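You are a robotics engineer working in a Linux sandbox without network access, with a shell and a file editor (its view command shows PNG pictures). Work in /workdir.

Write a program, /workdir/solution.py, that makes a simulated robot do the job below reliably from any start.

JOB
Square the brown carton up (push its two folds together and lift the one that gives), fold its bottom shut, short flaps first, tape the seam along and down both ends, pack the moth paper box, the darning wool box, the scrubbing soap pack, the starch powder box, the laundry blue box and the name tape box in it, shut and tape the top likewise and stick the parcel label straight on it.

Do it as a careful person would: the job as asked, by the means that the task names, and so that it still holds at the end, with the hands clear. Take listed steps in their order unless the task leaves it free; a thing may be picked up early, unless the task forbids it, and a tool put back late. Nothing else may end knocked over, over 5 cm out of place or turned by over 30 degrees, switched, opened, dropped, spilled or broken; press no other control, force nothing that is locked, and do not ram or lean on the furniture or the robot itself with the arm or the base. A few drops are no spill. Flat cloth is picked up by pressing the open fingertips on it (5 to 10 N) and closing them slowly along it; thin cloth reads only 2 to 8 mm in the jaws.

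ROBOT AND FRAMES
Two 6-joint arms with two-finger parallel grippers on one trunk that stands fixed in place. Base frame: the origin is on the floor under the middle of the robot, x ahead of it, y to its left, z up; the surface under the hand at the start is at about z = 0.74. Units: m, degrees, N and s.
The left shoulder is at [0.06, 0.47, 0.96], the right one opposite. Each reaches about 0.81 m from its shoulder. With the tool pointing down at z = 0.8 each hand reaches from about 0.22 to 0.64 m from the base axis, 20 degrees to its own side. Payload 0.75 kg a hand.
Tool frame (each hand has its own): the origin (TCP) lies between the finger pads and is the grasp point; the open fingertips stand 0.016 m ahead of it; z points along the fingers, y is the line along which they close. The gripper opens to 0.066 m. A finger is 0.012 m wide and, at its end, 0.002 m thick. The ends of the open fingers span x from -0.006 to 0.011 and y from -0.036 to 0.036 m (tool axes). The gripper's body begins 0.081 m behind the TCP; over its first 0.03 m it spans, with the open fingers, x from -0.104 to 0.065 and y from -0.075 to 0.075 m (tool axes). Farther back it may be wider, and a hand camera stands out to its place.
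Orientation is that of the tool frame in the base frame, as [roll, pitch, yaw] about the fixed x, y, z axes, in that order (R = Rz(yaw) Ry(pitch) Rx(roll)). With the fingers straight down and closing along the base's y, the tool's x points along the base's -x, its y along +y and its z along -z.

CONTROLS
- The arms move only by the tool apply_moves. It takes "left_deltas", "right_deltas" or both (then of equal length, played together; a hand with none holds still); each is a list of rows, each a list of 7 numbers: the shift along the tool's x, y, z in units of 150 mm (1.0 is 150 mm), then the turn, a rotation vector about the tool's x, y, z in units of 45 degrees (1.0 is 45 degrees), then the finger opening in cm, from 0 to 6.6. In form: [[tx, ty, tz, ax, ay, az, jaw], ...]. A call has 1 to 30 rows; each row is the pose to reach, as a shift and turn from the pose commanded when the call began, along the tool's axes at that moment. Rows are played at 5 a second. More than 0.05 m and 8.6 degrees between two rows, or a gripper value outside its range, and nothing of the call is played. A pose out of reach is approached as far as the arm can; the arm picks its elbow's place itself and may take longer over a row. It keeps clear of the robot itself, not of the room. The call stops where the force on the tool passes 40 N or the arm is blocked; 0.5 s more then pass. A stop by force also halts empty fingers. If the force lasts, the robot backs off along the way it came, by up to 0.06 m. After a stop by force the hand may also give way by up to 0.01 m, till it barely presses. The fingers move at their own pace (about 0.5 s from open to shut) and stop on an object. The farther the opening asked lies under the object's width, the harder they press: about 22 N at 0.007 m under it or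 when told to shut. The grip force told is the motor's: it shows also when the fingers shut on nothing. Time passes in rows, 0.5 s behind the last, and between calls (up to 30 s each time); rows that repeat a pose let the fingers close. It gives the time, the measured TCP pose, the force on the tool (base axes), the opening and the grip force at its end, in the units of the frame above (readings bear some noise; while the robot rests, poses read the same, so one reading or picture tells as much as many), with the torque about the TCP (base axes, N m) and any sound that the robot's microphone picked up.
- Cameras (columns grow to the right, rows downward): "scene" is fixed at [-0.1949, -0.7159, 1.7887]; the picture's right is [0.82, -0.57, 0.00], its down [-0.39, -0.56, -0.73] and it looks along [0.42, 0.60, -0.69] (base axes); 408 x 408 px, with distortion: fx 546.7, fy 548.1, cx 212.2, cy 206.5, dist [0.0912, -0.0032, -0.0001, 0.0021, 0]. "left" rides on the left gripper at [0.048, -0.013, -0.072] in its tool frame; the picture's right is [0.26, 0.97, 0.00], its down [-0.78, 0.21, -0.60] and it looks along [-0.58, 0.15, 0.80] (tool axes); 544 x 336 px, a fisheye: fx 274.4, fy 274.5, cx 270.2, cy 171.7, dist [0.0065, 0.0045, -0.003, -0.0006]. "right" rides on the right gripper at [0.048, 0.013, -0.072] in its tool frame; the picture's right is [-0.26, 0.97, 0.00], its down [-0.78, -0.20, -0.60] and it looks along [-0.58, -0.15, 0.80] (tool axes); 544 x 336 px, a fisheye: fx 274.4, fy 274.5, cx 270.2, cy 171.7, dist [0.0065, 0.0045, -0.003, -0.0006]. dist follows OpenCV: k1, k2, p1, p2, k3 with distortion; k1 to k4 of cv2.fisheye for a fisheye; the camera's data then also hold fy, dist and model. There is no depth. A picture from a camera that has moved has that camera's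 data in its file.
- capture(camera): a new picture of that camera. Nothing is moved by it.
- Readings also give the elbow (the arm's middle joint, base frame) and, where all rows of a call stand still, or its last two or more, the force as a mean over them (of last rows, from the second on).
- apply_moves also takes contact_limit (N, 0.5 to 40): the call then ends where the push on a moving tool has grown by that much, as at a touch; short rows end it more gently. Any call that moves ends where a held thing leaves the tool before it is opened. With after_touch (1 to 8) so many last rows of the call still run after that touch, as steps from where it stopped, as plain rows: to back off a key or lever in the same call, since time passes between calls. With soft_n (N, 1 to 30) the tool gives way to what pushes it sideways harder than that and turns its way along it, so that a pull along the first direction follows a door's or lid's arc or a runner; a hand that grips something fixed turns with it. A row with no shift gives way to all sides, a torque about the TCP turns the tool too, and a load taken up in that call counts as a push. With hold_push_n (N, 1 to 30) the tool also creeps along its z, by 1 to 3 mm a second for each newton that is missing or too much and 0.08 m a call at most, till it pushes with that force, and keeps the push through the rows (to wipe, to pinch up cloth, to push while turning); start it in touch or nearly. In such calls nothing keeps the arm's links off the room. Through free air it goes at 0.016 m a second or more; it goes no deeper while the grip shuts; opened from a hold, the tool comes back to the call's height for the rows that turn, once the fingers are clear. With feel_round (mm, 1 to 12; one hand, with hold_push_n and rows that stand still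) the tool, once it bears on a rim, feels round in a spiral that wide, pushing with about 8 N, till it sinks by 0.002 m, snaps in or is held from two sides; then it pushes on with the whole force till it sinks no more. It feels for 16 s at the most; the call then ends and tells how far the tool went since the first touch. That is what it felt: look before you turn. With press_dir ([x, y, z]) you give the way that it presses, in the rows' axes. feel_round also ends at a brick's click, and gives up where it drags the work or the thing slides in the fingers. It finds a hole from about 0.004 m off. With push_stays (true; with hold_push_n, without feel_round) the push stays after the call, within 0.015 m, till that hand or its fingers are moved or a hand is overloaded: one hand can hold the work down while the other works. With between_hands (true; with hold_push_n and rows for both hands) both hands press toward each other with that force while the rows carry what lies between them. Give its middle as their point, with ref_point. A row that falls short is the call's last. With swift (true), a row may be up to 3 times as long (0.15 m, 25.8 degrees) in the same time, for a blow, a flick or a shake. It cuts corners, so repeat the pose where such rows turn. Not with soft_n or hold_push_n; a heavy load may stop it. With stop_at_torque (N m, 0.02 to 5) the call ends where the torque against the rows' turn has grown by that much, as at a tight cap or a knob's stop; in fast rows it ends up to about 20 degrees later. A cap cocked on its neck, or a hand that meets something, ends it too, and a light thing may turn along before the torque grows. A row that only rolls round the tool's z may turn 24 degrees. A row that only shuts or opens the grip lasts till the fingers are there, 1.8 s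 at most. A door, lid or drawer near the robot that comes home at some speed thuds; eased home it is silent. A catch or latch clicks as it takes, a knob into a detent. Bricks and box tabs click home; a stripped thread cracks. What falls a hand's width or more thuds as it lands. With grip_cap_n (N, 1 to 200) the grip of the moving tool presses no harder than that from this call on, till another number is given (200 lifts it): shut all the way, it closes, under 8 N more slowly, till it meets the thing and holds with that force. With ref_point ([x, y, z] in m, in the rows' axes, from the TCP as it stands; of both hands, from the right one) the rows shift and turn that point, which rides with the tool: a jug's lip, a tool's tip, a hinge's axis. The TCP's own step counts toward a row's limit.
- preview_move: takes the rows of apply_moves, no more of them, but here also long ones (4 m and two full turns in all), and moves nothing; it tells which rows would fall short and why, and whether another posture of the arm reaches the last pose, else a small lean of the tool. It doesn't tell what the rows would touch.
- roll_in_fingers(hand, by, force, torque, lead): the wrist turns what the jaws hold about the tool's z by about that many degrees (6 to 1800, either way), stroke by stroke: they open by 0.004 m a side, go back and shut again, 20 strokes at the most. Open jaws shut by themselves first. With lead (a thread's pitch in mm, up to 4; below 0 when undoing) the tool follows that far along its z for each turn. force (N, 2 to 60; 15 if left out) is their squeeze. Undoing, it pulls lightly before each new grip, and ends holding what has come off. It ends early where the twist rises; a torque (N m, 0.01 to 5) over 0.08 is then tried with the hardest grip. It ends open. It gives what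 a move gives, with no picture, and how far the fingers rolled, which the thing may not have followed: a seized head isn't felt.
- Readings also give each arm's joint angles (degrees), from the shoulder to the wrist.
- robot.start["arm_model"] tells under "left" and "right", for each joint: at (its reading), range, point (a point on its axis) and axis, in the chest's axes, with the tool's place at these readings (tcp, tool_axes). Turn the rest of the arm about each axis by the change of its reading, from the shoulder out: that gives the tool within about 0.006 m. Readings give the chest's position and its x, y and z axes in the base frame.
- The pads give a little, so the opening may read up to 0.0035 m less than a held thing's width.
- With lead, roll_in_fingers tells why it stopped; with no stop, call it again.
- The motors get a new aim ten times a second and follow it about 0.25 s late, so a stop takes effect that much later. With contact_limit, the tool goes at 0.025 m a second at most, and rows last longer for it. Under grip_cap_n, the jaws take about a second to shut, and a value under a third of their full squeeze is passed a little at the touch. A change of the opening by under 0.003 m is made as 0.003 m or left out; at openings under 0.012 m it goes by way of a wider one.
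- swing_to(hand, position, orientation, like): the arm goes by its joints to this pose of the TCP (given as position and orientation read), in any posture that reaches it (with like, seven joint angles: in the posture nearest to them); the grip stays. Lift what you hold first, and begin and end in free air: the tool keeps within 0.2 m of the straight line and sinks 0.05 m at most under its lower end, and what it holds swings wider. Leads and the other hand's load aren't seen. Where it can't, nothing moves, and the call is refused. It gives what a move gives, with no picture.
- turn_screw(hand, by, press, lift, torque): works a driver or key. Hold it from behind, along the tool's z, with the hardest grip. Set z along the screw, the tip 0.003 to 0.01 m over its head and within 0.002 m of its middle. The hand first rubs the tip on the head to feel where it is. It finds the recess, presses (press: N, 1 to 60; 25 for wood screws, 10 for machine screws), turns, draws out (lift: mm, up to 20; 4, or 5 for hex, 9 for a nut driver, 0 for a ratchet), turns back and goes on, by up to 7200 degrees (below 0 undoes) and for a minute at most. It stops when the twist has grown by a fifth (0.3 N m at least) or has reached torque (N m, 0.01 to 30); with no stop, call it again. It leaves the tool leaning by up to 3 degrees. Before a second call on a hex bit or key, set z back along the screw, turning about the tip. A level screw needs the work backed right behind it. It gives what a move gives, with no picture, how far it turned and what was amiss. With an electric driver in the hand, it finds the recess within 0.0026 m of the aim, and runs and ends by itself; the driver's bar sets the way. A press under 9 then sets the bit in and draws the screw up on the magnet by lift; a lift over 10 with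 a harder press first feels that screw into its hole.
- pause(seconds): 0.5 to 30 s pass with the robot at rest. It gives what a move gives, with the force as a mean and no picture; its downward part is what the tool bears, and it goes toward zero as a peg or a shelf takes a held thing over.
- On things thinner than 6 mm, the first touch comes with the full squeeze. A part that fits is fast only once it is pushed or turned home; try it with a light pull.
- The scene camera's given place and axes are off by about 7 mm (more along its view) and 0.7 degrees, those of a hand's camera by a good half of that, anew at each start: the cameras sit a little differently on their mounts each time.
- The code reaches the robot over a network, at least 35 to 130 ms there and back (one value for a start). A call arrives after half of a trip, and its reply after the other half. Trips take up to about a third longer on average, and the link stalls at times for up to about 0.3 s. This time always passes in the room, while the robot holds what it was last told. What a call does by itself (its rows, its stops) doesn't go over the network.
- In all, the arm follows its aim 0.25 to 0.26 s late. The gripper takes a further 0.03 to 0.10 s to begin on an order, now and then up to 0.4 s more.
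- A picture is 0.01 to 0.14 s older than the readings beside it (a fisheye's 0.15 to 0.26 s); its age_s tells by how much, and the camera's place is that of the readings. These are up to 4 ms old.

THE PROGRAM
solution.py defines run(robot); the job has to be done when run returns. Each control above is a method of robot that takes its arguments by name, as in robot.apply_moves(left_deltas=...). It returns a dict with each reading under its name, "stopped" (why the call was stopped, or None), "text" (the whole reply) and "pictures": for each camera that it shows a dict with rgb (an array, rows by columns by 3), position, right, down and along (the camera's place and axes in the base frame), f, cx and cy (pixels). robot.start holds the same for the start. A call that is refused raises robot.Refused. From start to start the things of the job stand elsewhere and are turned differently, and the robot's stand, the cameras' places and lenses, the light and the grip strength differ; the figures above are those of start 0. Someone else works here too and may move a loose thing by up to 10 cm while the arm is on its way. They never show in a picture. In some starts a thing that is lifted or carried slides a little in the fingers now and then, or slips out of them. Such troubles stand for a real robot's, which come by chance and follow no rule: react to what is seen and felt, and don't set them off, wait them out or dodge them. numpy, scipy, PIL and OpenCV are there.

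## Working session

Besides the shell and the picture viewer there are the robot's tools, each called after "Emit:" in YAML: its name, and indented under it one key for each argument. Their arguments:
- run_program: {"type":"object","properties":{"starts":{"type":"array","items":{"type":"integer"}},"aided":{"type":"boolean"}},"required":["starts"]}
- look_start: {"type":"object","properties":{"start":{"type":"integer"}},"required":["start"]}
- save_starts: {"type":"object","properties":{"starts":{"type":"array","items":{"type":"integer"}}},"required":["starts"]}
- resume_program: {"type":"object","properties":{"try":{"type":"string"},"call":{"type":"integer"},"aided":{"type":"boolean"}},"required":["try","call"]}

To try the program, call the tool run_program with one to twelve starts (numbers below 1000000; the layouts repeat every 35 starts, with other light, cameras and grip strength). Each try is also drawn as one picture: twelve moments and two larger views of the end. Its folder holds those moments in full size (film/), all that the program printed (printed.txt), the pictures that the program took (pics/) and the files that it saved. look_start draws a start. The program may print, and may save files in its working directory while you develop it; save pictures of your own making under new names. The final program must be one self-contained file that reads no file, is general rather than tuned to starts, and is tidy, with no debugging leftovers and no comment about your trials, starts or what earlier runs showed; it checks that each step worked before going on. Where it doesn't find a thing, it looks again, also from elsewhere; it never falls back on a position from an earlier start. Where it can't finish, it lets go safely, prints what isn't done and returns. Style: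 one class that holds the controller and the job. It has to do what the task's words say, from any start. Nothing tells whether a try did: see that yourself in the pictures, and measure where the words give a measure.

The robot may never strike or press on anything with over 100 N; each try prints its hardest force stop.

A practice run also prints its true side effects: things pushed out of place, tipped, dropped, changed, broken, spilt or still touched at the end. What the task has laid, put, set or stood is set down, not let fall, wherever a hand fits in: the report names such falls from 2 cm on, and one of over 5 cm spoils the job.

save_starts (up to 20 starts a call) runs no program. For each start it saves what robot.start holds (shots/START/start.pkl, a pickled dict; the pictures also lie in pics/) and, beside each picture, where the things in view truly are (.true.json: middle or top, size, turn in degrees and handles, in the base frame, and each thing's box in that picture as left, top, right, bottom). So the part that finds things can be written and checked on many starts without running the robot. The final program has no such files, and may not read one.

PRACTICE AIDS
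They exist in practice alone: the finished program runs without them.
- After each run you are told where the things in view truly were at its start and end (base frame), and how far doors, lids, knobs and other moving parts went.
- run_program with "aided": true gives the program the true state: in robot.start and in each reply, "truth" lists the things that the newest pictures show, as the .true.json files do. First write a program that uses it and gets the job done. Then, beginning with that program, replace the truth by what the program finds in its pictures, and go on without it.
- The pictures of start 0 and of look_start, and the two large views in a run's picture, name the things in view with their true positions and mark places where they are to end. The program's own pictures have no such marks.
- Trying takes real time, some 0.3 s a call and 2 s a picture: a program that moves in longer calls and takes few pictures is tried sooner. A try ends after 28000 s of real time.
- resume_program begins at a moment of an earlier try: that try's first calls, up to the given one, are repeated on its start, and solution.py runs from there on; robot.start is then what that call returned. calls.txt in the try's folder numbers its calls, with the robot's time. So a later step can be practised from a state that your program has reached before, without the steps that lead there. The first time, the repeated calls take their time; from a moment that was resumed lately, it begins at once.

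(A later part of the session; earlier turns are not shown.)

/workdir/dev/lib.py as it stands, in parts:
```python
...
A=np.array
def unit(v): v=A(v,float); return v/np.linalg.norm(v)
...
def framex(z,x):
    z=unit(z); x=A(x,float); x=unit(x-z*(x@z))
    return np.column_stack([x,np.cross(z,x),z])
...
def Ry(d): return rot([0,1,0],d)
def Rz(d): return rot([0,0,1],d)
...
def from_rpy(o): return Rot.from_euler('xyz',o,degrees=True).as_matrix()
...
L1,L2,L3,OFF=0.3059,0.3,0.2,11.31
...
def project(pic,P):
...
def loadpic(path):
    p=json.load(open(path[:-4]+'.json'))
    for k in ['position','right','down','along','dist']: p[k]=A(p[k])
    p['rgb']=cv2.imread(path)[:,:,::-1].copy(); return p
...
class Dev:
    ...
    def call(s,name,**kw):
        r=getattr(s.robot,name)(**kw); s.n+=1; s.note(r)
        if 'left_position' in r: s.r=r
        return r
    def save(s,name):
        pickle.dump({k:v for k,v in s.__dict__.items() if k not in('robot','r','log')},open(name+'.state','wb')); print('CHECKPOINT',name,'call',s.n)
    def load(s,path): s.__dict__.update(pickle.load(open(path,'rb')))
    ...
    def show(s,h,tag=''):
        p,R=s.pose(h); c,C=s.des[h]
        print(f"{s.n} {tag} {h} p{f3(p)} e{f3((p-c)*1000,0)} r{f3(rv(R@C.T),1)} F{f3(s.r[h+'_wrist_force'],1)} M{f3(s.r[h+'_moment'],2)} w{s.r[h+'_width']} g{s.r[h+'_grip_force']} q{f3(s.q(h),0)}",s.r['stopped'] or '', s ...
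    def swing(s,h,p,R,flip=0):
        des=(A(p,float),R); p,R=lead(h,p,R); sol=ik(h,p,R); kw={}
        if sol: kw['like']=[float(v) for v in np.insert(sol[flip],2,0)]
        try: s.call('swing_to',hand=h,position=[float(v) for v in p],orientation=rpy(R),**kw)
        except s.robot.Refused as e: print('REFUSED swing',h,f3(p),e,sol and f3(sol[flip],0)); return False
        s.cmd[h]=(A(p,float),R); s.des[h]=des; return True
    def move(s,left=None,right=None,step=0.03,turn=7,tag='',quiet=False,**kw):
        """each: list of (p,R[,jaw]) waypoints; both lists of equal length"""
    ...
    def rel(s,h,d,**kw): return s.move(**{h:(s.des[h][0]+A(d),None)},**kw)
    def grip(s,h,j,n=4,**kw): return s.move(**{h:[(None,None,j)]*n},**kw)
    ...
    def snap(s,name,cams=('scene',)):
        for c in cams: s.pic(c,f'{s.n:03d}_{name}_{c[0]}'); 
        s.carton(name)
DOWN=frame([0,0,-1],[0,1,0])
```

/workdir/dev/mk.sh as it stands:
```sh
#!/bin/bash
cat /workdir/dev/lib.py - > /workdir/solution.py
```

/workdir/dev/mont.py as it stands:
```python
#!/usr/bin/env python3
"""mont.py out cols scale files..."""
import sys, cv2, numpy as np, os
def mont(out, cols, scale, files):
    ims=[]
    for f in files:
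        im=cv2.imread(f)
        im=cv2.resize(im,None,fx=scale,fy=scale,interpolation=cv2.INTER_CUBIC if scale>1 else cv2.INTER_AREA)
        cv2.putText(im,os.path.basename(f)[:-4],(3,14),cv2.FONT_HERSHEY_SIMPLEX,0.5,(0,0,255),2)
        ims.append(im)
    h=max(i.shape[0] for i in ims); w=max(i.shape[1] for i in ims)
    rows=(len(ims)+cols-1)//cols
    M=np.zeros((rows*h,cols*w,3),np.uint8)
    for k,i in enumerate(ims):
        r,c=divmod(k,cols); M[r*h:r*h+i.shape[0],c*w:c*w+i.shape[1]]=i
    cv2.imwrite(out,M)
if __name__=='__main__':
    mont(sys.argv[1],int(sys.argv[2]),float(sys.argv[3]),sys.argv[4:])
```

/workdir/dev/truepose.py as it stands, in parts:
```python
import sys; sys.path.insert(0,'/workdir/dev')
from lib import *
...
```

View /workdir/tmp/m.png

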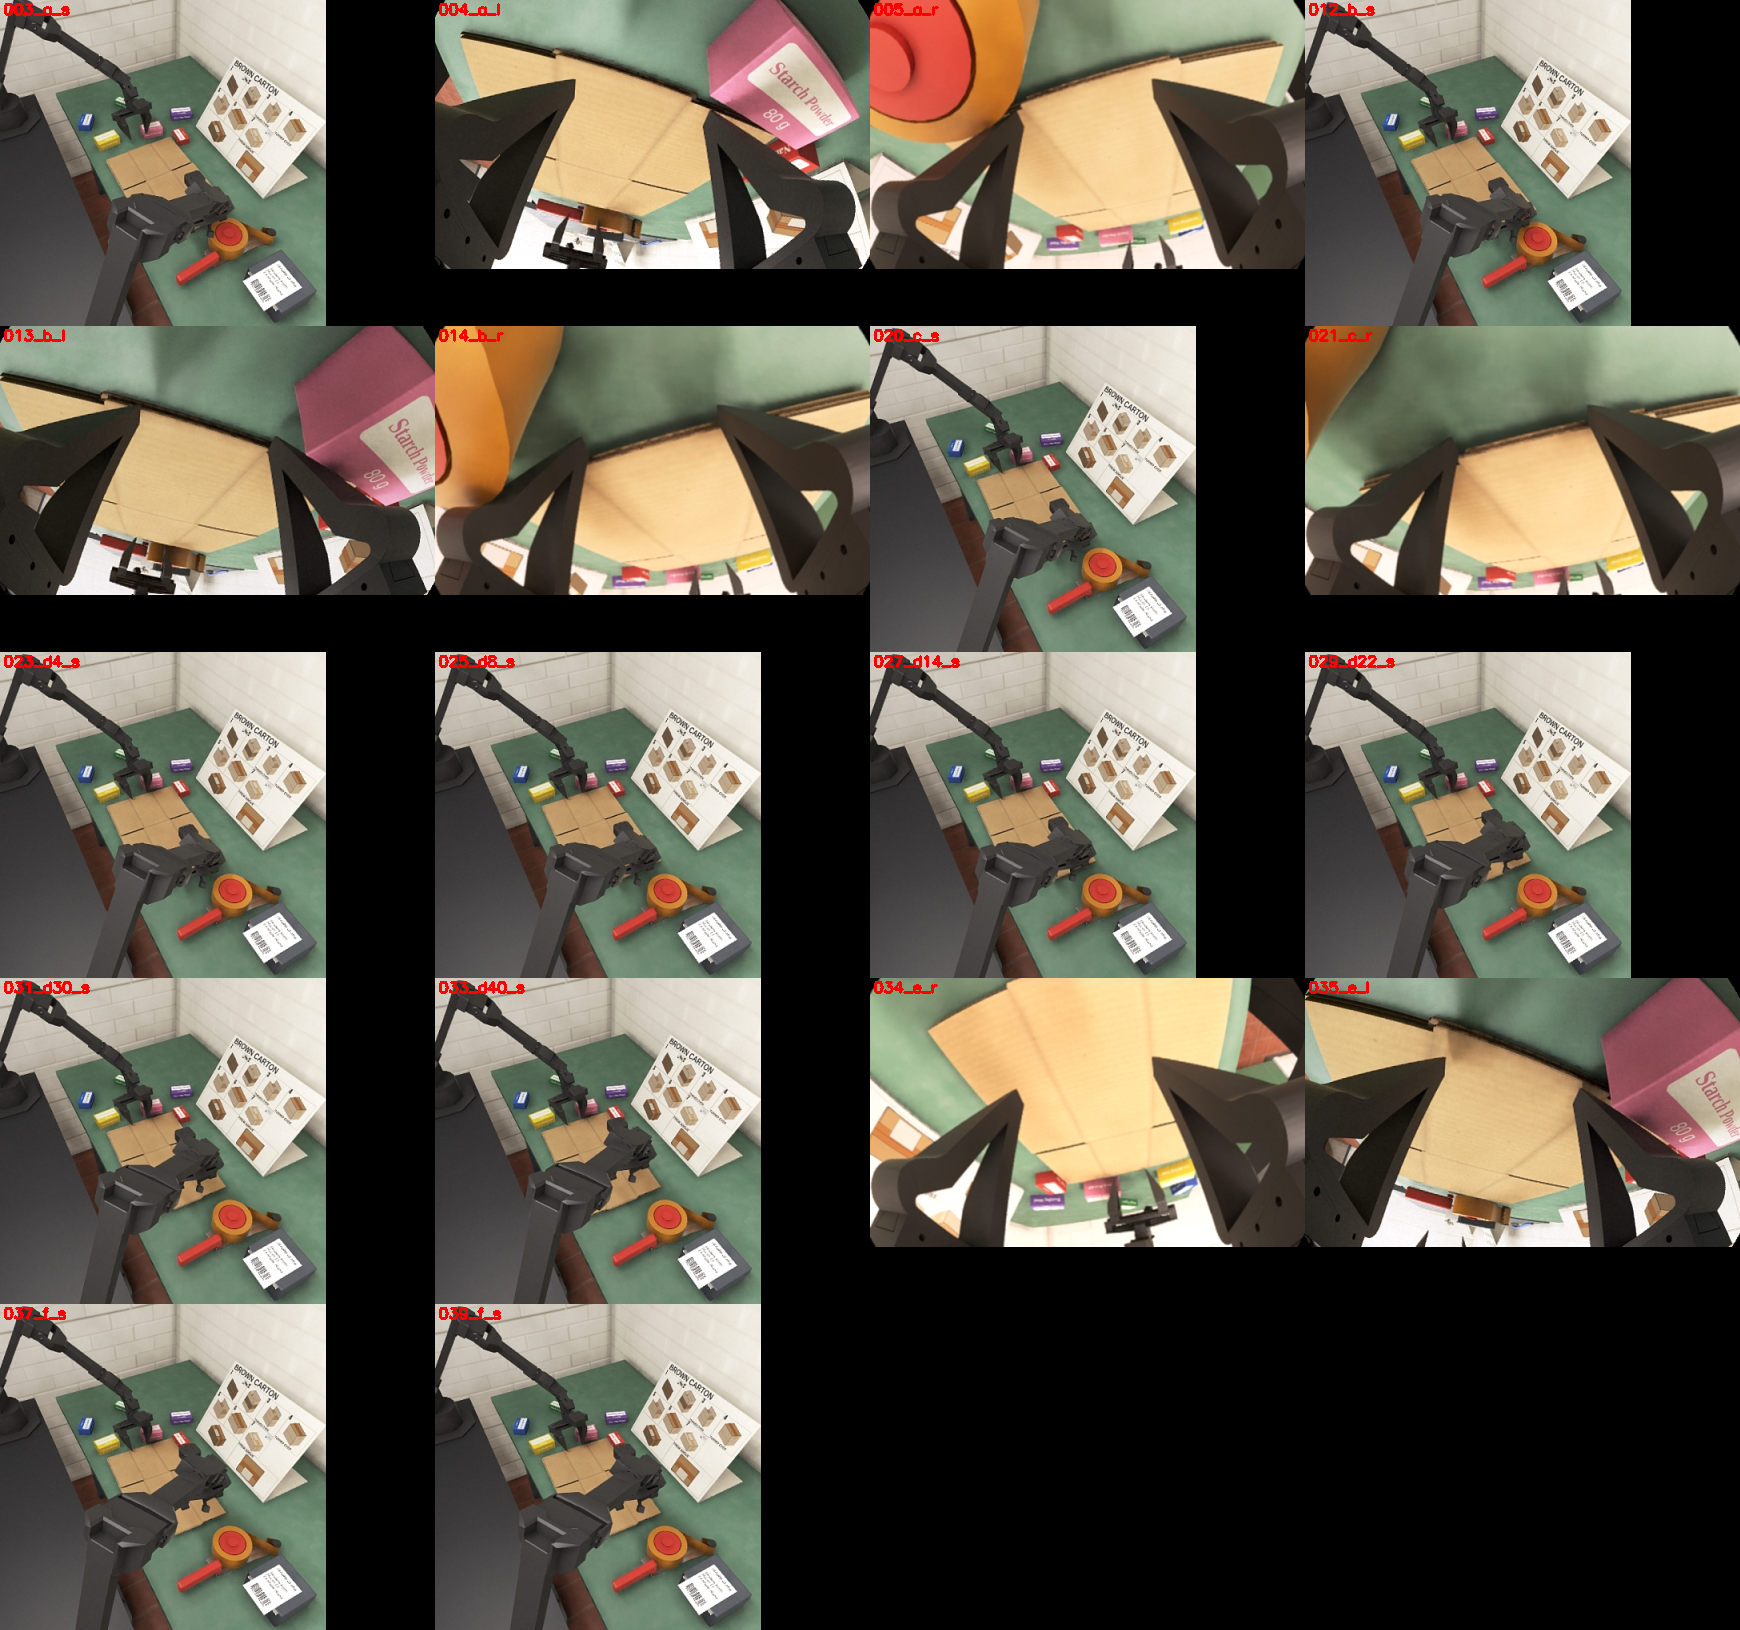

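```bash
cd /workdir; cat > tmp/a.py <<'E'
import sys; sys.path.insert(0,'/workdir/dev')
from lib import *
def rect(f,ax,off):
    pic=loadpic(f); p=A(pic['read']['right_position']); R=from_rpy(pic['read']['right_orientation'])
    S=3; u=np.arange(-130,100,1/S)/1000; v=np.arange(-220,50,1/S)/1000
    U,V=np.meshgrid(u,v); P=np.zeros(U.shape+(3,)); P[...,ax]=U; P[...,2]=V; P[...,1-ax]=off
    uv=project(pic,p+P.reshape(-1,3)@R.T).reshape(U.shape+(2,)).astype(np.float32)
    im=cv2.remap((255*(pic['rgb'][:,:,::-1]/255.)**0.5).astype(np.uint8),uv[...,0],uv[...,1],cv2.INTER_CUBIC)
    for a in range(-120,100,20):
        cv2.line(im,((a+130)*S,0),((a+130)*S,2000),(0,0,255) if a==0 else (255,160,0),1); cv2.putText(im,str(a),((a+130)*S,12),0,.4,(0,0,255))
    for a in range(-200,50,20):
        cv2.line(im,(0,(a+220)*S),(2000,(a+220)*S),(0,0,255) if a==0 else (255,160,0),1); cv2.putText(im,str(a),(0,(a+220)*S),0,.4,(0,0,255))
    return im
r='runs/005_start36/'
cv2.imwrite('tmp/v.png',np.hstack([rect(r+'014_e_l.png',0,0.01),rect(r+'011_d_l.png',1,0.0)]))
E
python3 tmp/a.py
```

```text
(no output)
```

View /workdir/tmp/v.png

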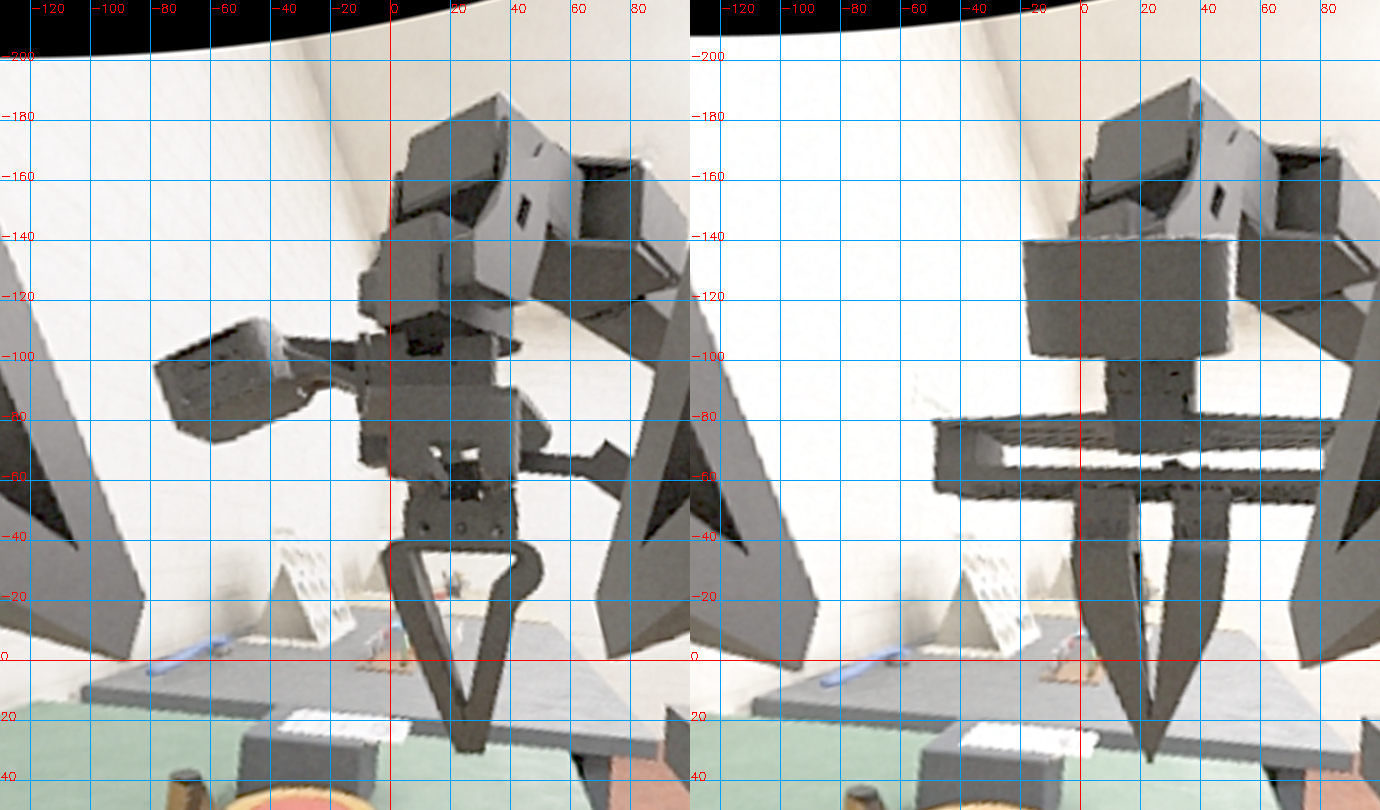

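```bash
cd /workdir
cat > tmp/a.py <<'E'
import sys; sys.path.insert(0,'/workdir/dev')
from truepose import *
pic=loadpic('runs/005_start36/034_g_r.png')
im=cv2.resize(pic['rgb'][:,:,::-1],None,fx=3,fy=3,interpolation=cv2.INTER_CUBIC)
cv2.imwrite('tmp/v.png',im)
E
python3 tmp/a.py
dev/mk.sh <<'E'
def run(robot):
    d=Dev(robot)
    d.swing('left',[0.42,0.22,1.0],framex([0,-0.8,-0.6],[0,0.6,-0.8]))
    G=Rz(4); c=A([0.474,-0.297,0.769]); R=G@DOWN
    p=c+G@A([-0.055,-0.0175,-0.003])
    d.swing('right',p+[0,0,0.1],R); d.move(right=(p+[0,0,0.04],R)); d.snap('a',['right'])
    d.move(right=(p-[0,0,0.004],R),step=0.01); d.grip('right',0,6); d.snap('b',['right'])
    d.rel('right',[0,0,0.03],step=0.005); d.snap('c',['right'])
    d.rel('right',[0,0,0.1],step=0.01); d.snap('d',['right','left'])
    r=d.call('pause',seconds=3); d.show('right'); d.snap('d',['right'])
    d.save('lift')
E
```

```text
(no output)
```

Emit:
run_program:
  starts: [36]
  aided: true

```text
start 36: the program ran to its end; ended at 17 s after 14 calls; force stops 0; side effects: post gun is still touched; picture: runs/008_start36/film.png
truly, at the start (base frame, m): brown carton middle [0.45, 0.085, 0.742], turned -90.0 degrees; moth paper box middle [0.516, 0.488, 0.752], turned 122.0 degrees; brown carton inside top [0.405, 0.085, 0.828], turned -90.0 degrees; darning wool box middle [0.688, 0.298, 0.755], turned -20.0 degrees; scrubbing soap pack middle [0.355, 0.29, 0.757], turned 4.0 degrees; starch powder box middle [0.531, 0.26, 0.759], turned -9.0 degrees; laundry blue box middle [0.32, 0.435, 0.755], turned -121.0 degrees; name tape box middle [0.617, 0.175, 0.753], turned 85.0 degrees; parcel label middle [0.51, -0.455, 0.815], turned -90.0 degrees; brown carton back bottom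 flap middle [0.356, -0.085, 0.752], turned to 0.0 degrees (shut 90.0, open 0.0); brown carton right bottom flap middle [0.36, -0.12, 0.745], turned to -0.0 degrees (shut 90.0, open 0.0); brown carton front bottom flap middle [0.356, 0.085, 0.742], turned to 0.0 degrees (shut 90.0, open 0.0); brown carton back wall middle [0.45, -0.085, 0.752], turned to 178.0 degrees (shut 90.0, open 0.0); brown carton left bottom flap middle [0.36, 0.12, 0.749], turned to 0.0 degrees (shut 90.0, open 0.0); brown carton right wall middle [0.45, -0.12, 0.745], turned to 2.0 degrees (shut 90.0, open 0.0); brown carton left wall middle [0.45, 0.12, 0.749], turned to 2.0 degrees (shut 90.0, open 0.0)
truly, at the end (base frame, m): brown carton middle [0.45, 0.085, 0.742], turned -90.0 degrees; moth paper box middle [0.516, 0.488, 0.752], turned 122.0 degrees; brown carton inside top [0.405, 0.085, 0.828], turned -90.0 degrees; darning wool box middle [0.688, 0.298, 0.755], turned -20.0 degrees; scrubbing soap pack middle [0.355, 0.29, 0.757], turned 4.0 degrees; starch powder box middle [0.531, 0.26, 0.759], turned -9.0 degrees; laundry blue box middle [0.32, 0.435, 0.755], turned -121.0 degrees; name tape box middle [0.617, 0.175, 0.753], turned 85.0 degrees; parcel label middle [0.51, -0.455, 0.815], turned -90.0 degrees; red tape gun middle [0.461, -0.301, 0.852], turned 2.0 degrees; label feeder middle [0.536, -0.455, 0.777], turned -90.0 degrees; brown carton right wall middle [0.45, -0.12, 0.745], turned to 2.0 degrees (shut 90.0, open 0.0); brown carton right bottom flap middle [0.36, -0.12, 0.745], turned to -0.0 degrees (shut 90.0, open 0.0); brown carton back wall middle [0.45, -0.085, 0.752], turned to 178.0 degrees (shut 90.0, open 0.0); brown carton back bottom flap middle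 [0.356, -0.085, 0.752], turned to 0.0 degrees (shut 90.0, open 0.0); brown carton left wall middle [0.45, 0.12, 0.749], turned to 2.0 degrees (shut 90.0, open 0.0)
truly, parts that move: brown carton back bottom flap turns from 90 (shut) to 0 (open) degrees: 0 at the start, 0 to 0 on the way, 0 at the end; brown carton right bottom flap turns from 90 (shut) to 0 (open) degrees: -0 at the start, -0 to -0 on the way, -0 at the end; brown carton front bottom flap turns from 90 (shut) to 0 (open) degrees: 0 at the start, 0 to 0 on the way, 0 at the end; brown carton back wall turns from 90 (shut) to 0 (open) degrees: 178 at the start, 178 to 178 on the way, 178 at the end; brown carton left bottom flap turns from 90 (shut) to 0 (open) degrees: 0 at the start, 0 to 0 on the way, 0 at the end; brown carton right wall turns from 90 (shut) to 0 (open) degrees: 2 at the start, 2 to 2 on the way, 2 at the end; brown carton left wall turns from 90 (shut) to 0 (open) degrees: 2 at the start, 2 to 2 on the way, 2 at the end; brown carton left top flap turns from 90 (shut) to 0 (open) degrees: 0 at the start, 0 to 0 on the way, 0 at the end
3  right p[0.425 -0.315 0.813] e[4 3 7] r[0.4 -0.8 0.0] F[0.0 0.7 0.7] M[0.00 0.01 -0.04] w0.066 g0.1 q[23 23 109 0 47 19]  
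   T a C[0.450 0.085 0.742] yaw-90.0 tilt0 in[0.405 0.085 0.828] G[0.474 -0.297 0.769] yaw4.0 tilt0 h[[0.382, -0.321, 0.769]] riwa=2 ribo=-0 rito=-0 bawa=178 babo=0
5  right p[0.424 -0.316 0.767] e[4 2 5] r[0.4 -0.8 0.0] F[-1.1 1.1 0.3] M[-0.03 0.03 -0.02] w0.066 g0.0 q[23 29 110 0 40 19]  
6  right p[0.423 -0.318 0.766] e[3 1 4] r[0.2 -0.6 0.1] F[-1.0 0.4 5.3] M[-0.10 0.13 -0.01] w0.0223 g20.1 q[23 29 111 0 40 19]  
   T b C[0.450 0.085 0.742] yaw-90.0 tilt0 in[0.405 0.085 0.828] G[0.473 -0.297 0.769] yaw3.0 tilt0 h[[0.38, -0.319, 0.769]] riwa=2 ribo=-0 rito=-0 bawa=178 babo=0
8  right p[0.417 -0.320 0.782] e[-3 -2 -10] r[-0.6 1.1 0.4] F[2.1 0.6 -5.7] M[-0.08 0.13 0.03] w0.0219 g19.5 q[23 26 111 -0 44 18]  
   T c C[0.450 0.085 0.742] yaw-90.0 tilt0 in[0.405 0.085 0.828] G[0.468 -0.302 0.781] yaw1.0 tilt5 h[[0.374, -0.32, 0.788]] riwa=2 ribo=-0 rito=-0 bawa=178 babo=0
10  right p[0.414 -0.321 0.882] e[-6 -3 -10] r[-0.9 1.6 0.4] F[0.1 0.5 -5.5] M[-0.08 0.16 0.01] w0.0219 g19.8 q[23 15 106 -0 61 18]  
   T d C[0.450 0.085 0.742] yaw-90.0 tilt0 in[0.405 0.085 0.828] G[0.460 -0.301 0.851] yaw2.0 tilt36 h[[0.385, -0.32, 0.906]] riwa=2 ribo=-0 bawa=178 rito=-0 babo=0 lewa=2
13  right p[0.415 -0.321 0.883] e[-6 -3 -9] r[-0.8 1.5 0.4] F[0.0 -0.4 -6.3] M[-0.13 0.10 -0.01] w0.0217 g20.2 q[23 14 106 -0 61 19]  
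   T d C[0.450 0.085 0.742] yaw-90.0 tilt0 in[0.405 0.085 0.828] G[0.461 -0.301 0.852] yaw2.0 tilt37 h[[0.386, -0.32, 0.907]] riwa=2 ribo=-0 bawa=178 rito=-0 babo=0 lewa=2
CHECKPOINT lift call 14
```

```bash
cd /workdir; R=$(ls -d runs/* | tail -1); dev/mont.py tmp/m.png 3 1 $R/0*.png
```

```text
(no output)
```

View /workdir/tmp/m.png

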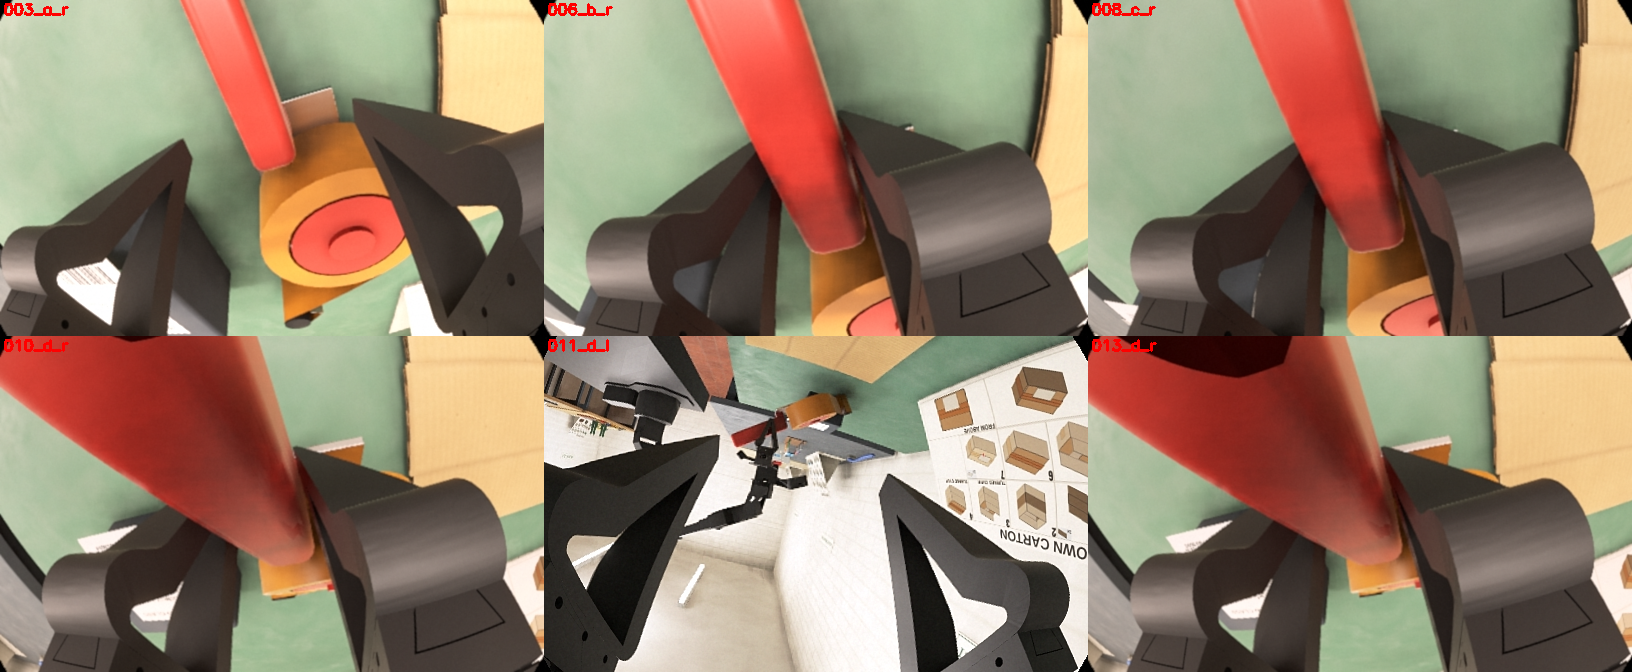

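```bash
cd /workdir
dev/mk.sh <<'E'
def run(robot):
    d=Dev(robot); d.load('/workdir/runs/008_start36/lift.state'); d.r=robot.start
    p,R=d.des['right']
    d.move(right=(p+[0,0,0.03],Ry(-18)@R),turn=3); d.snap('a',['right'])
    d.move(right=(p+[0,0,0.03],Ry(-37)@R),turn=3); d.snap('b',['right','left'])
    d.call('pause',seconds=5); d.show('right'); d.snap('c',['right'])
    d.move(right=(p+[0,0,0.1],R),turn=3); d.snap('d',['right'])
    d.move(right=(p+[-0.02,0.1,0.12],Rz(-70)@R),turn=5); d.snap('e',['right','left'])
    d.move(right=(p+[-0.02,0.22,0.15],Rz(-90)@Ry(50)@Rz(-4)@R),turn=5); d.snap('f',['right','left','scene'])
    d.save('vert')
E
```

```text
(no output)
```

Emit:
resume_program:
  try: "008_start36"
  call: 14
  aided: true

```text
start 36: the program ran to its end; ended at 37 s after 16 calls; force stops 0; side effects: post gun is still touched; picture: runs/009_start36/film.png
truly, at the start (base frame, m): brown carton middle [0.45, 0.085, 0.742], turned -90.0 degrees; moth paper box middle [0.516, 0.488, 0.752], turned 122.0 degrees; brown carton inside top [0.405, 0.085, 0.828], turned -90.0 degrees; darning wool box middle [0.688, 0.298, 0.755], turned -20.0 degrees; scrubbing soap pack middle [0.355, 0.29, 0.757], turned 4.0 degrees; starch powder box middle [0.531, 0.26, 0.759], turned -9.0 degrees; laundry blue box middle [0.32, 0.435, 0.755], turned -121.0 degrees; name tape box middle [0.617, 0.175, 0.753], turned 85.0 degrees; parcel label middle [0.51, -0.455, 0.815], turned -90.0 degrees; brown carton back bottom flap middle [0.356, -0.085, 0.752], turned to 0.0 degrees (shut 90.0, open 0.0); brown carton right bottom flap middle [0.36, -0.12, 0.745], turned to -0.0 degrees (shut 90.0, open 0.0); brown carton front bottom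 flap middle [0.356, 0.085, 0.742], turned to 0.0 degrees (shut 90.0, open 0.0); brown carton back wall middle [0.45, -0.085, 0.752], turned to 178.0 degrees (shut 90.0, open 0.0); brown carton left bottom flap middle [0.36, 0.12, 0.749], turned to 0.0 degrees (shut 90.0, open 0.0); brown carton right wall middle [0.45, -0.12, 0.745], turned to 2.0 degrees (shut 90.0, open 0.0); brown carton left wall middle [0.45, 0.12, 0.749], turned to 2.0 degrees (shut 90.0, open 0.0)
truly, at the end (base frame, m): brown carton middle [0.45, 0.085, 0.742], turned -90.0 degrees; moth paper box middle [0.516, 0.488, 0.752], turned 122.0 degrees; brown carton inside top [0.405, 0.085, 0.828], turned -90.0 degrees; darning wool box middle [0.688, 0.298, 0.755], turned -20.0 degrees; scrubbing soap pack middle [0.355, 0.29, 0.757], turned 4.0 degrees; starch powder box middle [0.531, 0.26, 0.759], turned -9.0 degrees; laundry blue box middle [0.32, 0.435, 0.755], turned -121.0 degrees; name tape box middle [0.617, 0.175, 0.753], turned 85.0 degrees; parcel label middle [0.51, -0.455, 0.815], turned -90.0 degrees; red tape gun middle [0.422, -0.104, 0.981], turned 171.0 degrees; brown carton left wall middle [0.45, 0.12, 0.749], turned to 2.0 degrees (shut 90.0, open 0.0); brown carton back wall middle [0.45, -0.085, 0.752], turned to 178.0 degrees (shut 90.0, open 0.0); brown carton back bottom flap middle [0.356, -0.085, 0.752], turned to 0.0 degrees (shut 90.0, open 0.0); brown carton left bottom flap middle [0.36, 0.12, 0.749], turned to 0.0 degrees (shut 90.0, open 0.0); brown carton right wall middle [0.45, -0.12, 0.745], turned to 2.0 degrees (shut 90.0, open 0.0); brown carton right bottom flap middle [0.36, -0.12, 0.745], turned to -0.0 degrees (shut 90.0, open 0.0)
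truly, parts that move: brown carton back bottom flap turns from 90 (shut) to 0 (open) degrees: 0 at the start, 0 to 0 on the way, 0 at the end; brown carton right bottom flap turns from 90 (shut) to 0 (open) degrees: -0 at the start, -0 to -0 on the way, -0 at the end; brown carton front bottom flap turns from 90 (shut) to 0 (open) degrees: 0 at the start, 0 to 0 on the way, 0 at the end; brown carton back wall turns from 90 (shut) to 0 (open) degrees: 178 at the start, 178 to 178 on the way, 178 at the end; brown carton left bottom flap turns from 90 (shut) to 0 (open) degrees: 0 at the start, 0 to 0 on the way, 0 at the end; brown carton right wall turns from 90 (shut) to 0 (open) degrees: 2 at the start, 2 to 2 on the way, 2 at the end; brown carton left wall turns from 90 (shut) to 0 (open) degrees: 2 at the start, 2 to 2 on the way, 2 at the end; brown carton left top flap turns from 90 (shut) to 0 (open) degrees: 0 at the start, 0 to 0 on the way, 0 at the end
15  right p[0.420 -0.320 0.914] e[-0 -2 -8] r[-0.3 1.5 -0.1] F[3.8 2.2 -4.6] M[-0.13 0.38 -0.01] w0.0217 g20.4 q[26 4 116 -11 46 29]  
   T a C[0.450 0.085 0.742] yaw-90.0 tilt0 in[0.405 0.085 0.828] G[0.473 -0.302 0.894] yaw1.0 tilt23 h[[0.387, -0.321, 0.931]] riwa=2 ribo=-0 lewa=2 bawa=178 rito=-0
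17  right p[0.420 -0.321 0.914] e[-0 -3 -8] r[-0.8 1.2 -0.6] F[3.2 1.2 -4.3] M[-0.13 0.37 -0.01] w0.0217 g19.8 q[32 -2 130 -44 28 64]  
   T b C[0.450 0.085 0.742] yaw-90.0 tilt0 in[0.405 0.085 0.828] G[0.477 -0.308 0.911] yaw-1.0 tilt4 h[[0.384, -0.324, 0.918]] riwa=2 ribo=-0 lewa=2 bawa=178 rito=-0 lebo=0
20  right p[0.419 -0.321 0.913] e[-1 -3 -9] r[-1.0 1.1 -0.4] F[1.8 1.8 -4.1] M[-0.13 0.42 -0.04] w0.0217 g20.5 q[32 -2 130 -44 28 64]  
   T c C[0.450 0.085 0.742] yaw-90.0 tilt0 in[0.405 0.085 0.828] G[0.476 -0.308 0.911] yaw-1.0 tilt4 h[[0.383, -0.324, 0.918]] riwa=2 ribo=-0 lewa=2 bawa=178 rito=-0 lebo=0
22  right p[0.415 -0.319 0.989] e[-5 -1 -3] r[-0.4 0.5 0.2] F[-3.7 -1.7 -6.0] M[-0.12 0.20 -0.05] w0.0217 g19.9 q[23 7 95 -0 79 19]  
   T d C[0.450 0.085 0.742] yaw-90.0 tilt0 in[0.405 0.085 0.828] G[0.459 -0.297 0.955] yaw3.0 tilt41 h[[0.389, -0.318, 1.015]] lewa=2 lebo=0 leto=0 frbo=0 riwa=2 ribo=-0
24  right p[0.399 -0.223 1.010] e[-2 -4 -2] r[-0.2 0.6 0.2] F[-2.7 -2.5 -5.1] M[0.24 0.11 0.03] w0.0217 g20.1 q[36 12 83 0 85 102]  
   T e C[0.450 0.085 0.742] yaw-90.0 tilt0 in[0.405 0.085 0.828] G[0.429 -0.257 0.975] yaw-69.0 tilt42 h[[0.389, -0.198, 1.038]] lewa=2 ribo=-0 riwa=2 lebo=0 babo=0 bawa=178 leto=0
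27  right p[0.405 -0.100 1.031] e[4 -2 -11] r[-1.6 1.0 -0.3] F[3.7 1.8 -3.8] M[-0.04 0.07 0.00] w0.0217 g19.7 q[32 12 93 50 56 101]  
   T f C[0.450 0.085 0.742] yaw-90.0 tilt0 in[0.405 0.085 0.828] G[0.422 -0.104 0.981] yaw171.0 tilt90 h[[0.41, -0.104, 1.075]] lewa=2 bawa=178 babo=0 lebo=0 riwa=2 ribo=-0
CHECKPOINT vert call 30
```

```bash
cd /workdir; R=$(ls -d runs/* | tail -1); echo $R; dev/mont.py tmp/m.png 4 0.8 $R/0*.png
```

```text
runs/009_start36
```

View /workdir/tmp/m.png

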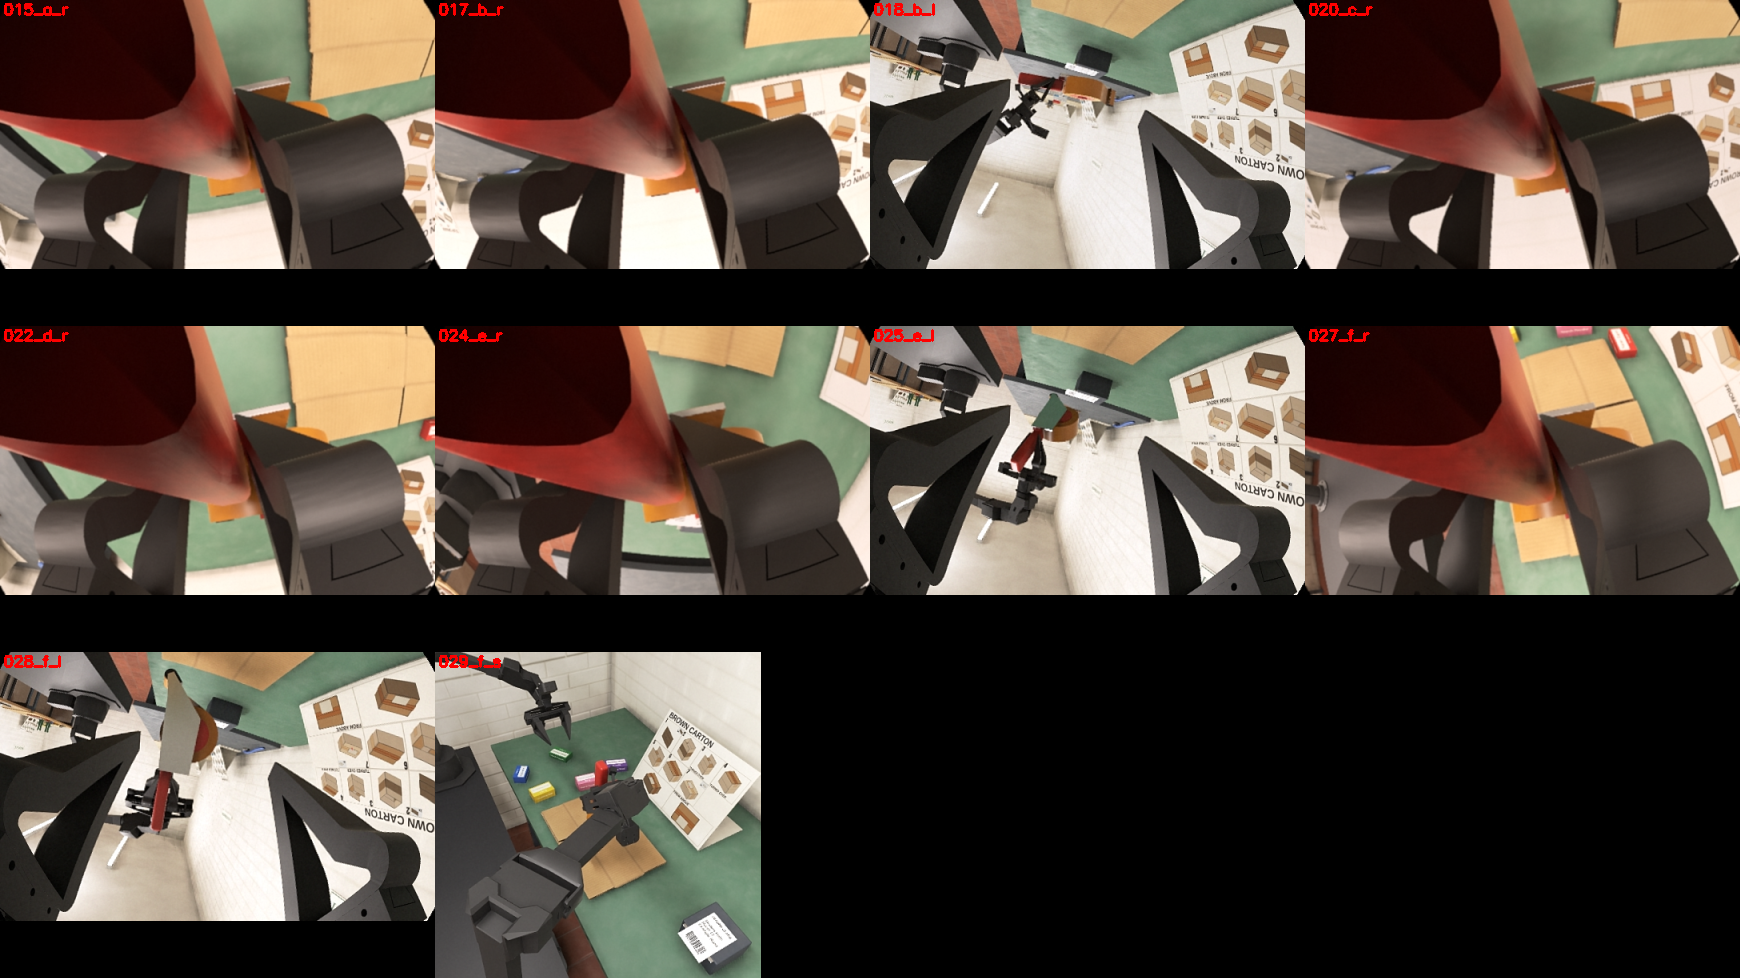

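```bash
cd /workdir
cat >> dev/lib.py <<'E'
def gunK(b=41):
    b=np.radians(b); u=A([-np.cos(b),0,np.sin(b)]); v=A([0,1.,0]); return np.column_stack([u,v,np.cross(u,v)])
def gunpose(roller,travel,alpha,b=41,L=0.192):
    """tool pose for a roller centre; alpha = angle of the handle from the travel direction (90 upright)"""
    t=unit(travel); up=A([0,0,1.]); a=np.radians(alpha)
    u=-(np.cos(a)*t+np.sin(a)*up); v=-np.sin(a)*t+np.cos(a)*up
    G=np.column_stack([u,v,np.cross(u,v)]); return A(roller)-u*L,G@gunK(b).T
E
dev/mk.sh <<'E'
def run(robot):
    d=Dev(robot); d.load('/workdir/runs/009_start36/vert.state'); d.r=robot.start
    d.swing('left',[0.47,0.04,0.80],framex([0,-0.5,-0.86],[0,0.86,-0.5]))
    T=[-1,0,0]; y=-0.11
    d.move(right=gunpose([0.53,y,0.80],T,80)); d.snap('a',['left'])
    for z in (0.775,0.765,0.755):
        d.move(right=gunpose([0.53,y,z],T,80),step=0.005)
    d.snap('b',['left'])
    for x in (0.51,0.48,0.45,0.42):
        d.move(right=gunpose([x,y,0.755],T,80),step=0.005); d.snap('c',['left'])
    d.save('laid')
    for a in (100,115,130):
        d.move(right=gunpose([0.42,y,0.76],T,a),step=0.01,turn=3); d.snap('d',['left'])
    d.move(right=gunpose([0.41,y,0.80],T,130),step=0.005,turn=3); d.snap('e',['left'])
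    d.move(right=gunpose([0.39,y,0.84],T,130),step=0.005,turn=3); d.snap('f',['left','scene'])
E
```

```text
(no output)
```

Emit:
resume_program:
  try: "009_start36"
  call: 30
  aided: true

```text
start 36: the program ran to its end; ended at 61 s after 26 calls; force stops 0; side effects: post gun is still touched; picture: runs/010_start36/film.png
truly, at the start (base frame, m): brown carton middle [0.45, 0.085, 0.742], turned -90.0 degrees; moth paper box middle [0.516, 0.488, 0.752], turned 122.0 degrees; brown carton inside top [0.405, 0.085, 0.828], turned -90.0 degrees; darning wool box middle [0.688, 0.298, 0.755], turned -20.0 degrees; scrubbing soap pack middle [0.355, 0.29, 0.757], turned 4.0 degrees; starch powder box middle [0.531, 0.26, 0.759], turned -9.0 degrees; laundry blue box middle [0.32, 0.435, 0.755], turned -121.0 degrees; name tape box middle [0.617, 0.175, 0.753], turned 85.0 degrees; parcel label middle [0.51, -0.455, 0.815], turned -90.0 degrees; brown carton back bottom flap middle [0.356, -0.085, 0.752], turned to 0.0 degrees (shut 90.0, open 0.0); brown carton right bottom flap middle [0.36, -0.12, 0.745], turned to -0.0 degrees (shut 90.0, open 0.0); brown carton front bottom flap middle [0.356, 0.085, 0.742], turned to 0.0 degrees (shut 90.0, open 0.0); brown carton back wall middle [0.45, -0.085, 0.752], turned to 178.0 degrees (shut 90.0, open 0.0); brown carton left bottom flap middle [0.36, 0.12, 0.749], turned to 0.0 degrees (shut 90.0, open 0.0); brown carton right wall middle [0.45, -0.12, 0.745], turned to 2.0 degrees (shut 90.0, open 0.0); brown carton left wall middle [0.45, 0.12, 0.749], turned to 2.0 degrees (shut 90.0, open 0.0)
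truly, at the end (base frame, m): moth paper box middle [0.516, 0.488, 0.752], turned 122.0 degrees; brown carton inside top [0.405, 0.085, 0.828], turned -90.0 degrees; darning wool box middle [0.688, 0.298, 0.755], turned -20.0 degrees; scrubbing soap pack middle [0.355, 0.29, 0.757], turned 4.0 degrees; starch powder box middle [0.531, 0.26, 0.759], turned -9.0 degrees; laundry blue box middle [0.32, 0.435, 0.755], turned -121.0 degrees; name tape box middle [0.617, 0.175, 0.753], turned 85.0 degrees; parcel label middle [0.51, -0.455, 0.815], turned -90.0 degrees; red tape gun middle [0.493, -0.12, 0.924], turned -180.0 degrees; brown carton left wall middle [0.45, 0.12, 0.749], turned to 2.0 degrees (shut 90.0, open 0.0); brown carton front top flap middle [0.544, 0.085, 0.742], turned to -0.0 degrees (shut 90.0, open 0.0); brown carton left top flap middle [0.54, 0.12, 0.749], turned to 0.0 degrees (shut 90.0, open 0.0); brown carton back wall middle [0.45, -0.085, 0.752], turned to 178.0 degrees (shut 90.0, open 0.0); brown carton front bottom flap middle [0.356, 0.085, 0.742], turned to -0.0 degrees (shut 90.0, open 0.0); brown carton left bottom flap middle [0.36, 0.12, 0.749], turned to 0.0 degrees (shut 90.0, open 0.0); brown carton back top flap middle [0.544, -0.085, 0.752], turned to 0.0 degrees (shut 90.0, open 0.0)
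truly, parts that move: brown carton back bottom flap turns from 90 (shut) to 0 (open) degrees: 0 at the start, 0 to 0 on the way, 0 at the end; brown carton right bottom flap turns from 90 (shut) to 0 (open) degrees: -0 at the start, -0 to -0 on the way, -0 at the end; brown carton front bottom flap turns from 90 (shut) to 0 (open) degrees: 0 at the start, 0 to 0 on the way, -0 at the end; brown carton back wall turns from 90 (shut) to 0 (open) degrees: 178 at the start, 178 to 178 on the way, 178 at the end; brown carton left bottom flap turns from 90 (shut) to 0 (open) degrees: 0 at the start, 0 to 0 on the way, 0 at the end; brown carton right wall turns from 90 (shut) to 0 (open) degrees: 2 at the start, 2 to 2 on the way, 2 at the end; brown carton left wall turns from 90 (shut) to 0 (open) degrees: 2 at the start, 2 to 2 on the way, 2 at the end; brown carton left top flap turns from 90 (shut) to 0 (open) degrees: 0 at the start, 0 to 0 on the way, 0 at the end
7] M[0.17 -0.04 0.00] w0.0217 g20.6 q[27 24 92 60 46 76]  
   T c in[0.405 0.082 0.833] G[0.518 -0.118 0.910] yaw8.0 tilt92 h[[0.487, -0.119, 1.0]] lewa=2 frto=0 leto=0 frbo=0 bawa=178 lebo=0 bato=0
40  right p[0.456 -0.112 0.957] e[9 -2 13] r[1.5 -1.2 -1.3] F[4.3 1.3 5.6] M[0.20 -0.07 -0.03] w0.0217 g19.9 q[29 19 99 62 43 74]  
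   T c in[0.405 0.082 0.833] G[0.487 -0.118 0.910] yaw8.0 tilt92 h[[0.456, -0.118, 1.0]] lewa=2 frto=-0 leto=0 frbo=-0 bawa=178 lebo=0 bato=0
42  right p[0.426 -0.111 0.957] e[9 -1 13] r[1.6 -1.3 -1.2] F[3.0 0.5 7.1] M[0.11 -0.03 0.00] w0.0217 g19.6 q[31 15 105 65 40 72]  
   T c in[0.405 0.082 0.833] G[0.457 -0.116 0.910] yaw8.0 tilt92 h[[0.426, -0.117, 1.0]] lewa=2 frto=-0 leto=0 frbo=-0 bawa=178 lebo=0 bato=0
44  right p[0.397 -0.110 0.958] e[10 0 14] r[1.6 -0.8 -1.3] F[2.9 0.5 8.6] M[0.09 0.00 0.03] w0.0217 g19.5 q[34 11 111 67 37 71]  
   T c in[0.405 0.082 0.833] G[0.428 -0.115 0.910] yaw8.0 tilt92 h[[0.398, -0.115, 1.0]] lewa=2 frto=-0 leto=0 frbo=-0 bawa=178 lebo=0 bato=0
CHECKPOINT laid call 45
46  right p[0.449 -0.111 0.946] e[-4 -1 -3] r[-0.5 -0.2 0.5] F[-3.8 -2.2 -4.4] M[0.05 -0.01 0.01] w0.0217 g20.1 q[27 27 87 55 61 94]  
   T d in[0.405 0.085 0.828] G[0.459 -0.116 0.894] yaw179.0 tilt90 h[[0.462, -0.115, 0.989]] lewa=2 frto=-0 leto=0 bawa=178 frbo=-0 lebo=0 bato=0
48  right p[0.498 -0.111 0.932] e[-3 -1 -2] r[-0.6 -0.6 0.5] F[-5.9 -2.7 -4.4] M[0.02 -0.13 0.01] w0.0217 g19.8 q[23 43 63 54 78 109]  
   T d in[0.405 0.085 0.828] G[0.492 -0.116 0.881] yaw180.0 tilt90 h[[0.519, -0.116, 0.973]] lewa=2 frto=-0 leto=0 bawa=178 frbo=-0 lebo=0 bato=0
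IK WARN right  [5] []
50  right p[0.538 -0.111 0.888] e[-6 -1 -19] r[-1.7 0.8 0.5] F[-5.3 -1.5 -4.2] M[-0.01 -0.26 0.02] w0.0217 g19.5 q[21 71 20 58 98 133]  
   T d in[0.405 0.085 0.828] G[0.515 -0.118 0.845] yaw-179.0 tilt89 h[[0.566, -0.116, 0.926]] lewa=2 frto=-0 leto=0 bawa=178 frbo=-0 bato=0 lebo=0
IK WARN right  [0, 1] []
52  right p[0.533 -0.112 0.926] e[-0 -2 -21] r[-1.2 0.8 0.0] F[4.6 2.2 -6.5] M[-0.02 -0.27 0.03] w0.0217 g19.4 q[21 65 26 59 98 134]  
   T e in[0.405 0.085 0.828] G[0.509 -0.118 0.881] yaw-179.0 tilt89 h[[0.56, -0.118, 0.961]] lewa=2 frto=-0 leto=0 bawa=178 frbo=-0 lebo=0 bato=0
54  right p[0.517 -0.114 0.970] e[4 -4 -17] r[-1.1 0.7 -0.2] F[9.4 3.2 -5.3] M[-0.07 -0.17 0.07] w0.0217 g19.4 q[21 55 37 59 96 133]  
   T f in[0.405 0.085 0.828] G[0.493 -0.120 0.924] yaw-180.0 tilt89 h[[0.544, -0.12, 1.005]] lewa=2 frto=-0 leto=0 bawa=178 frbo=-0 lebo=0 bato=0
```

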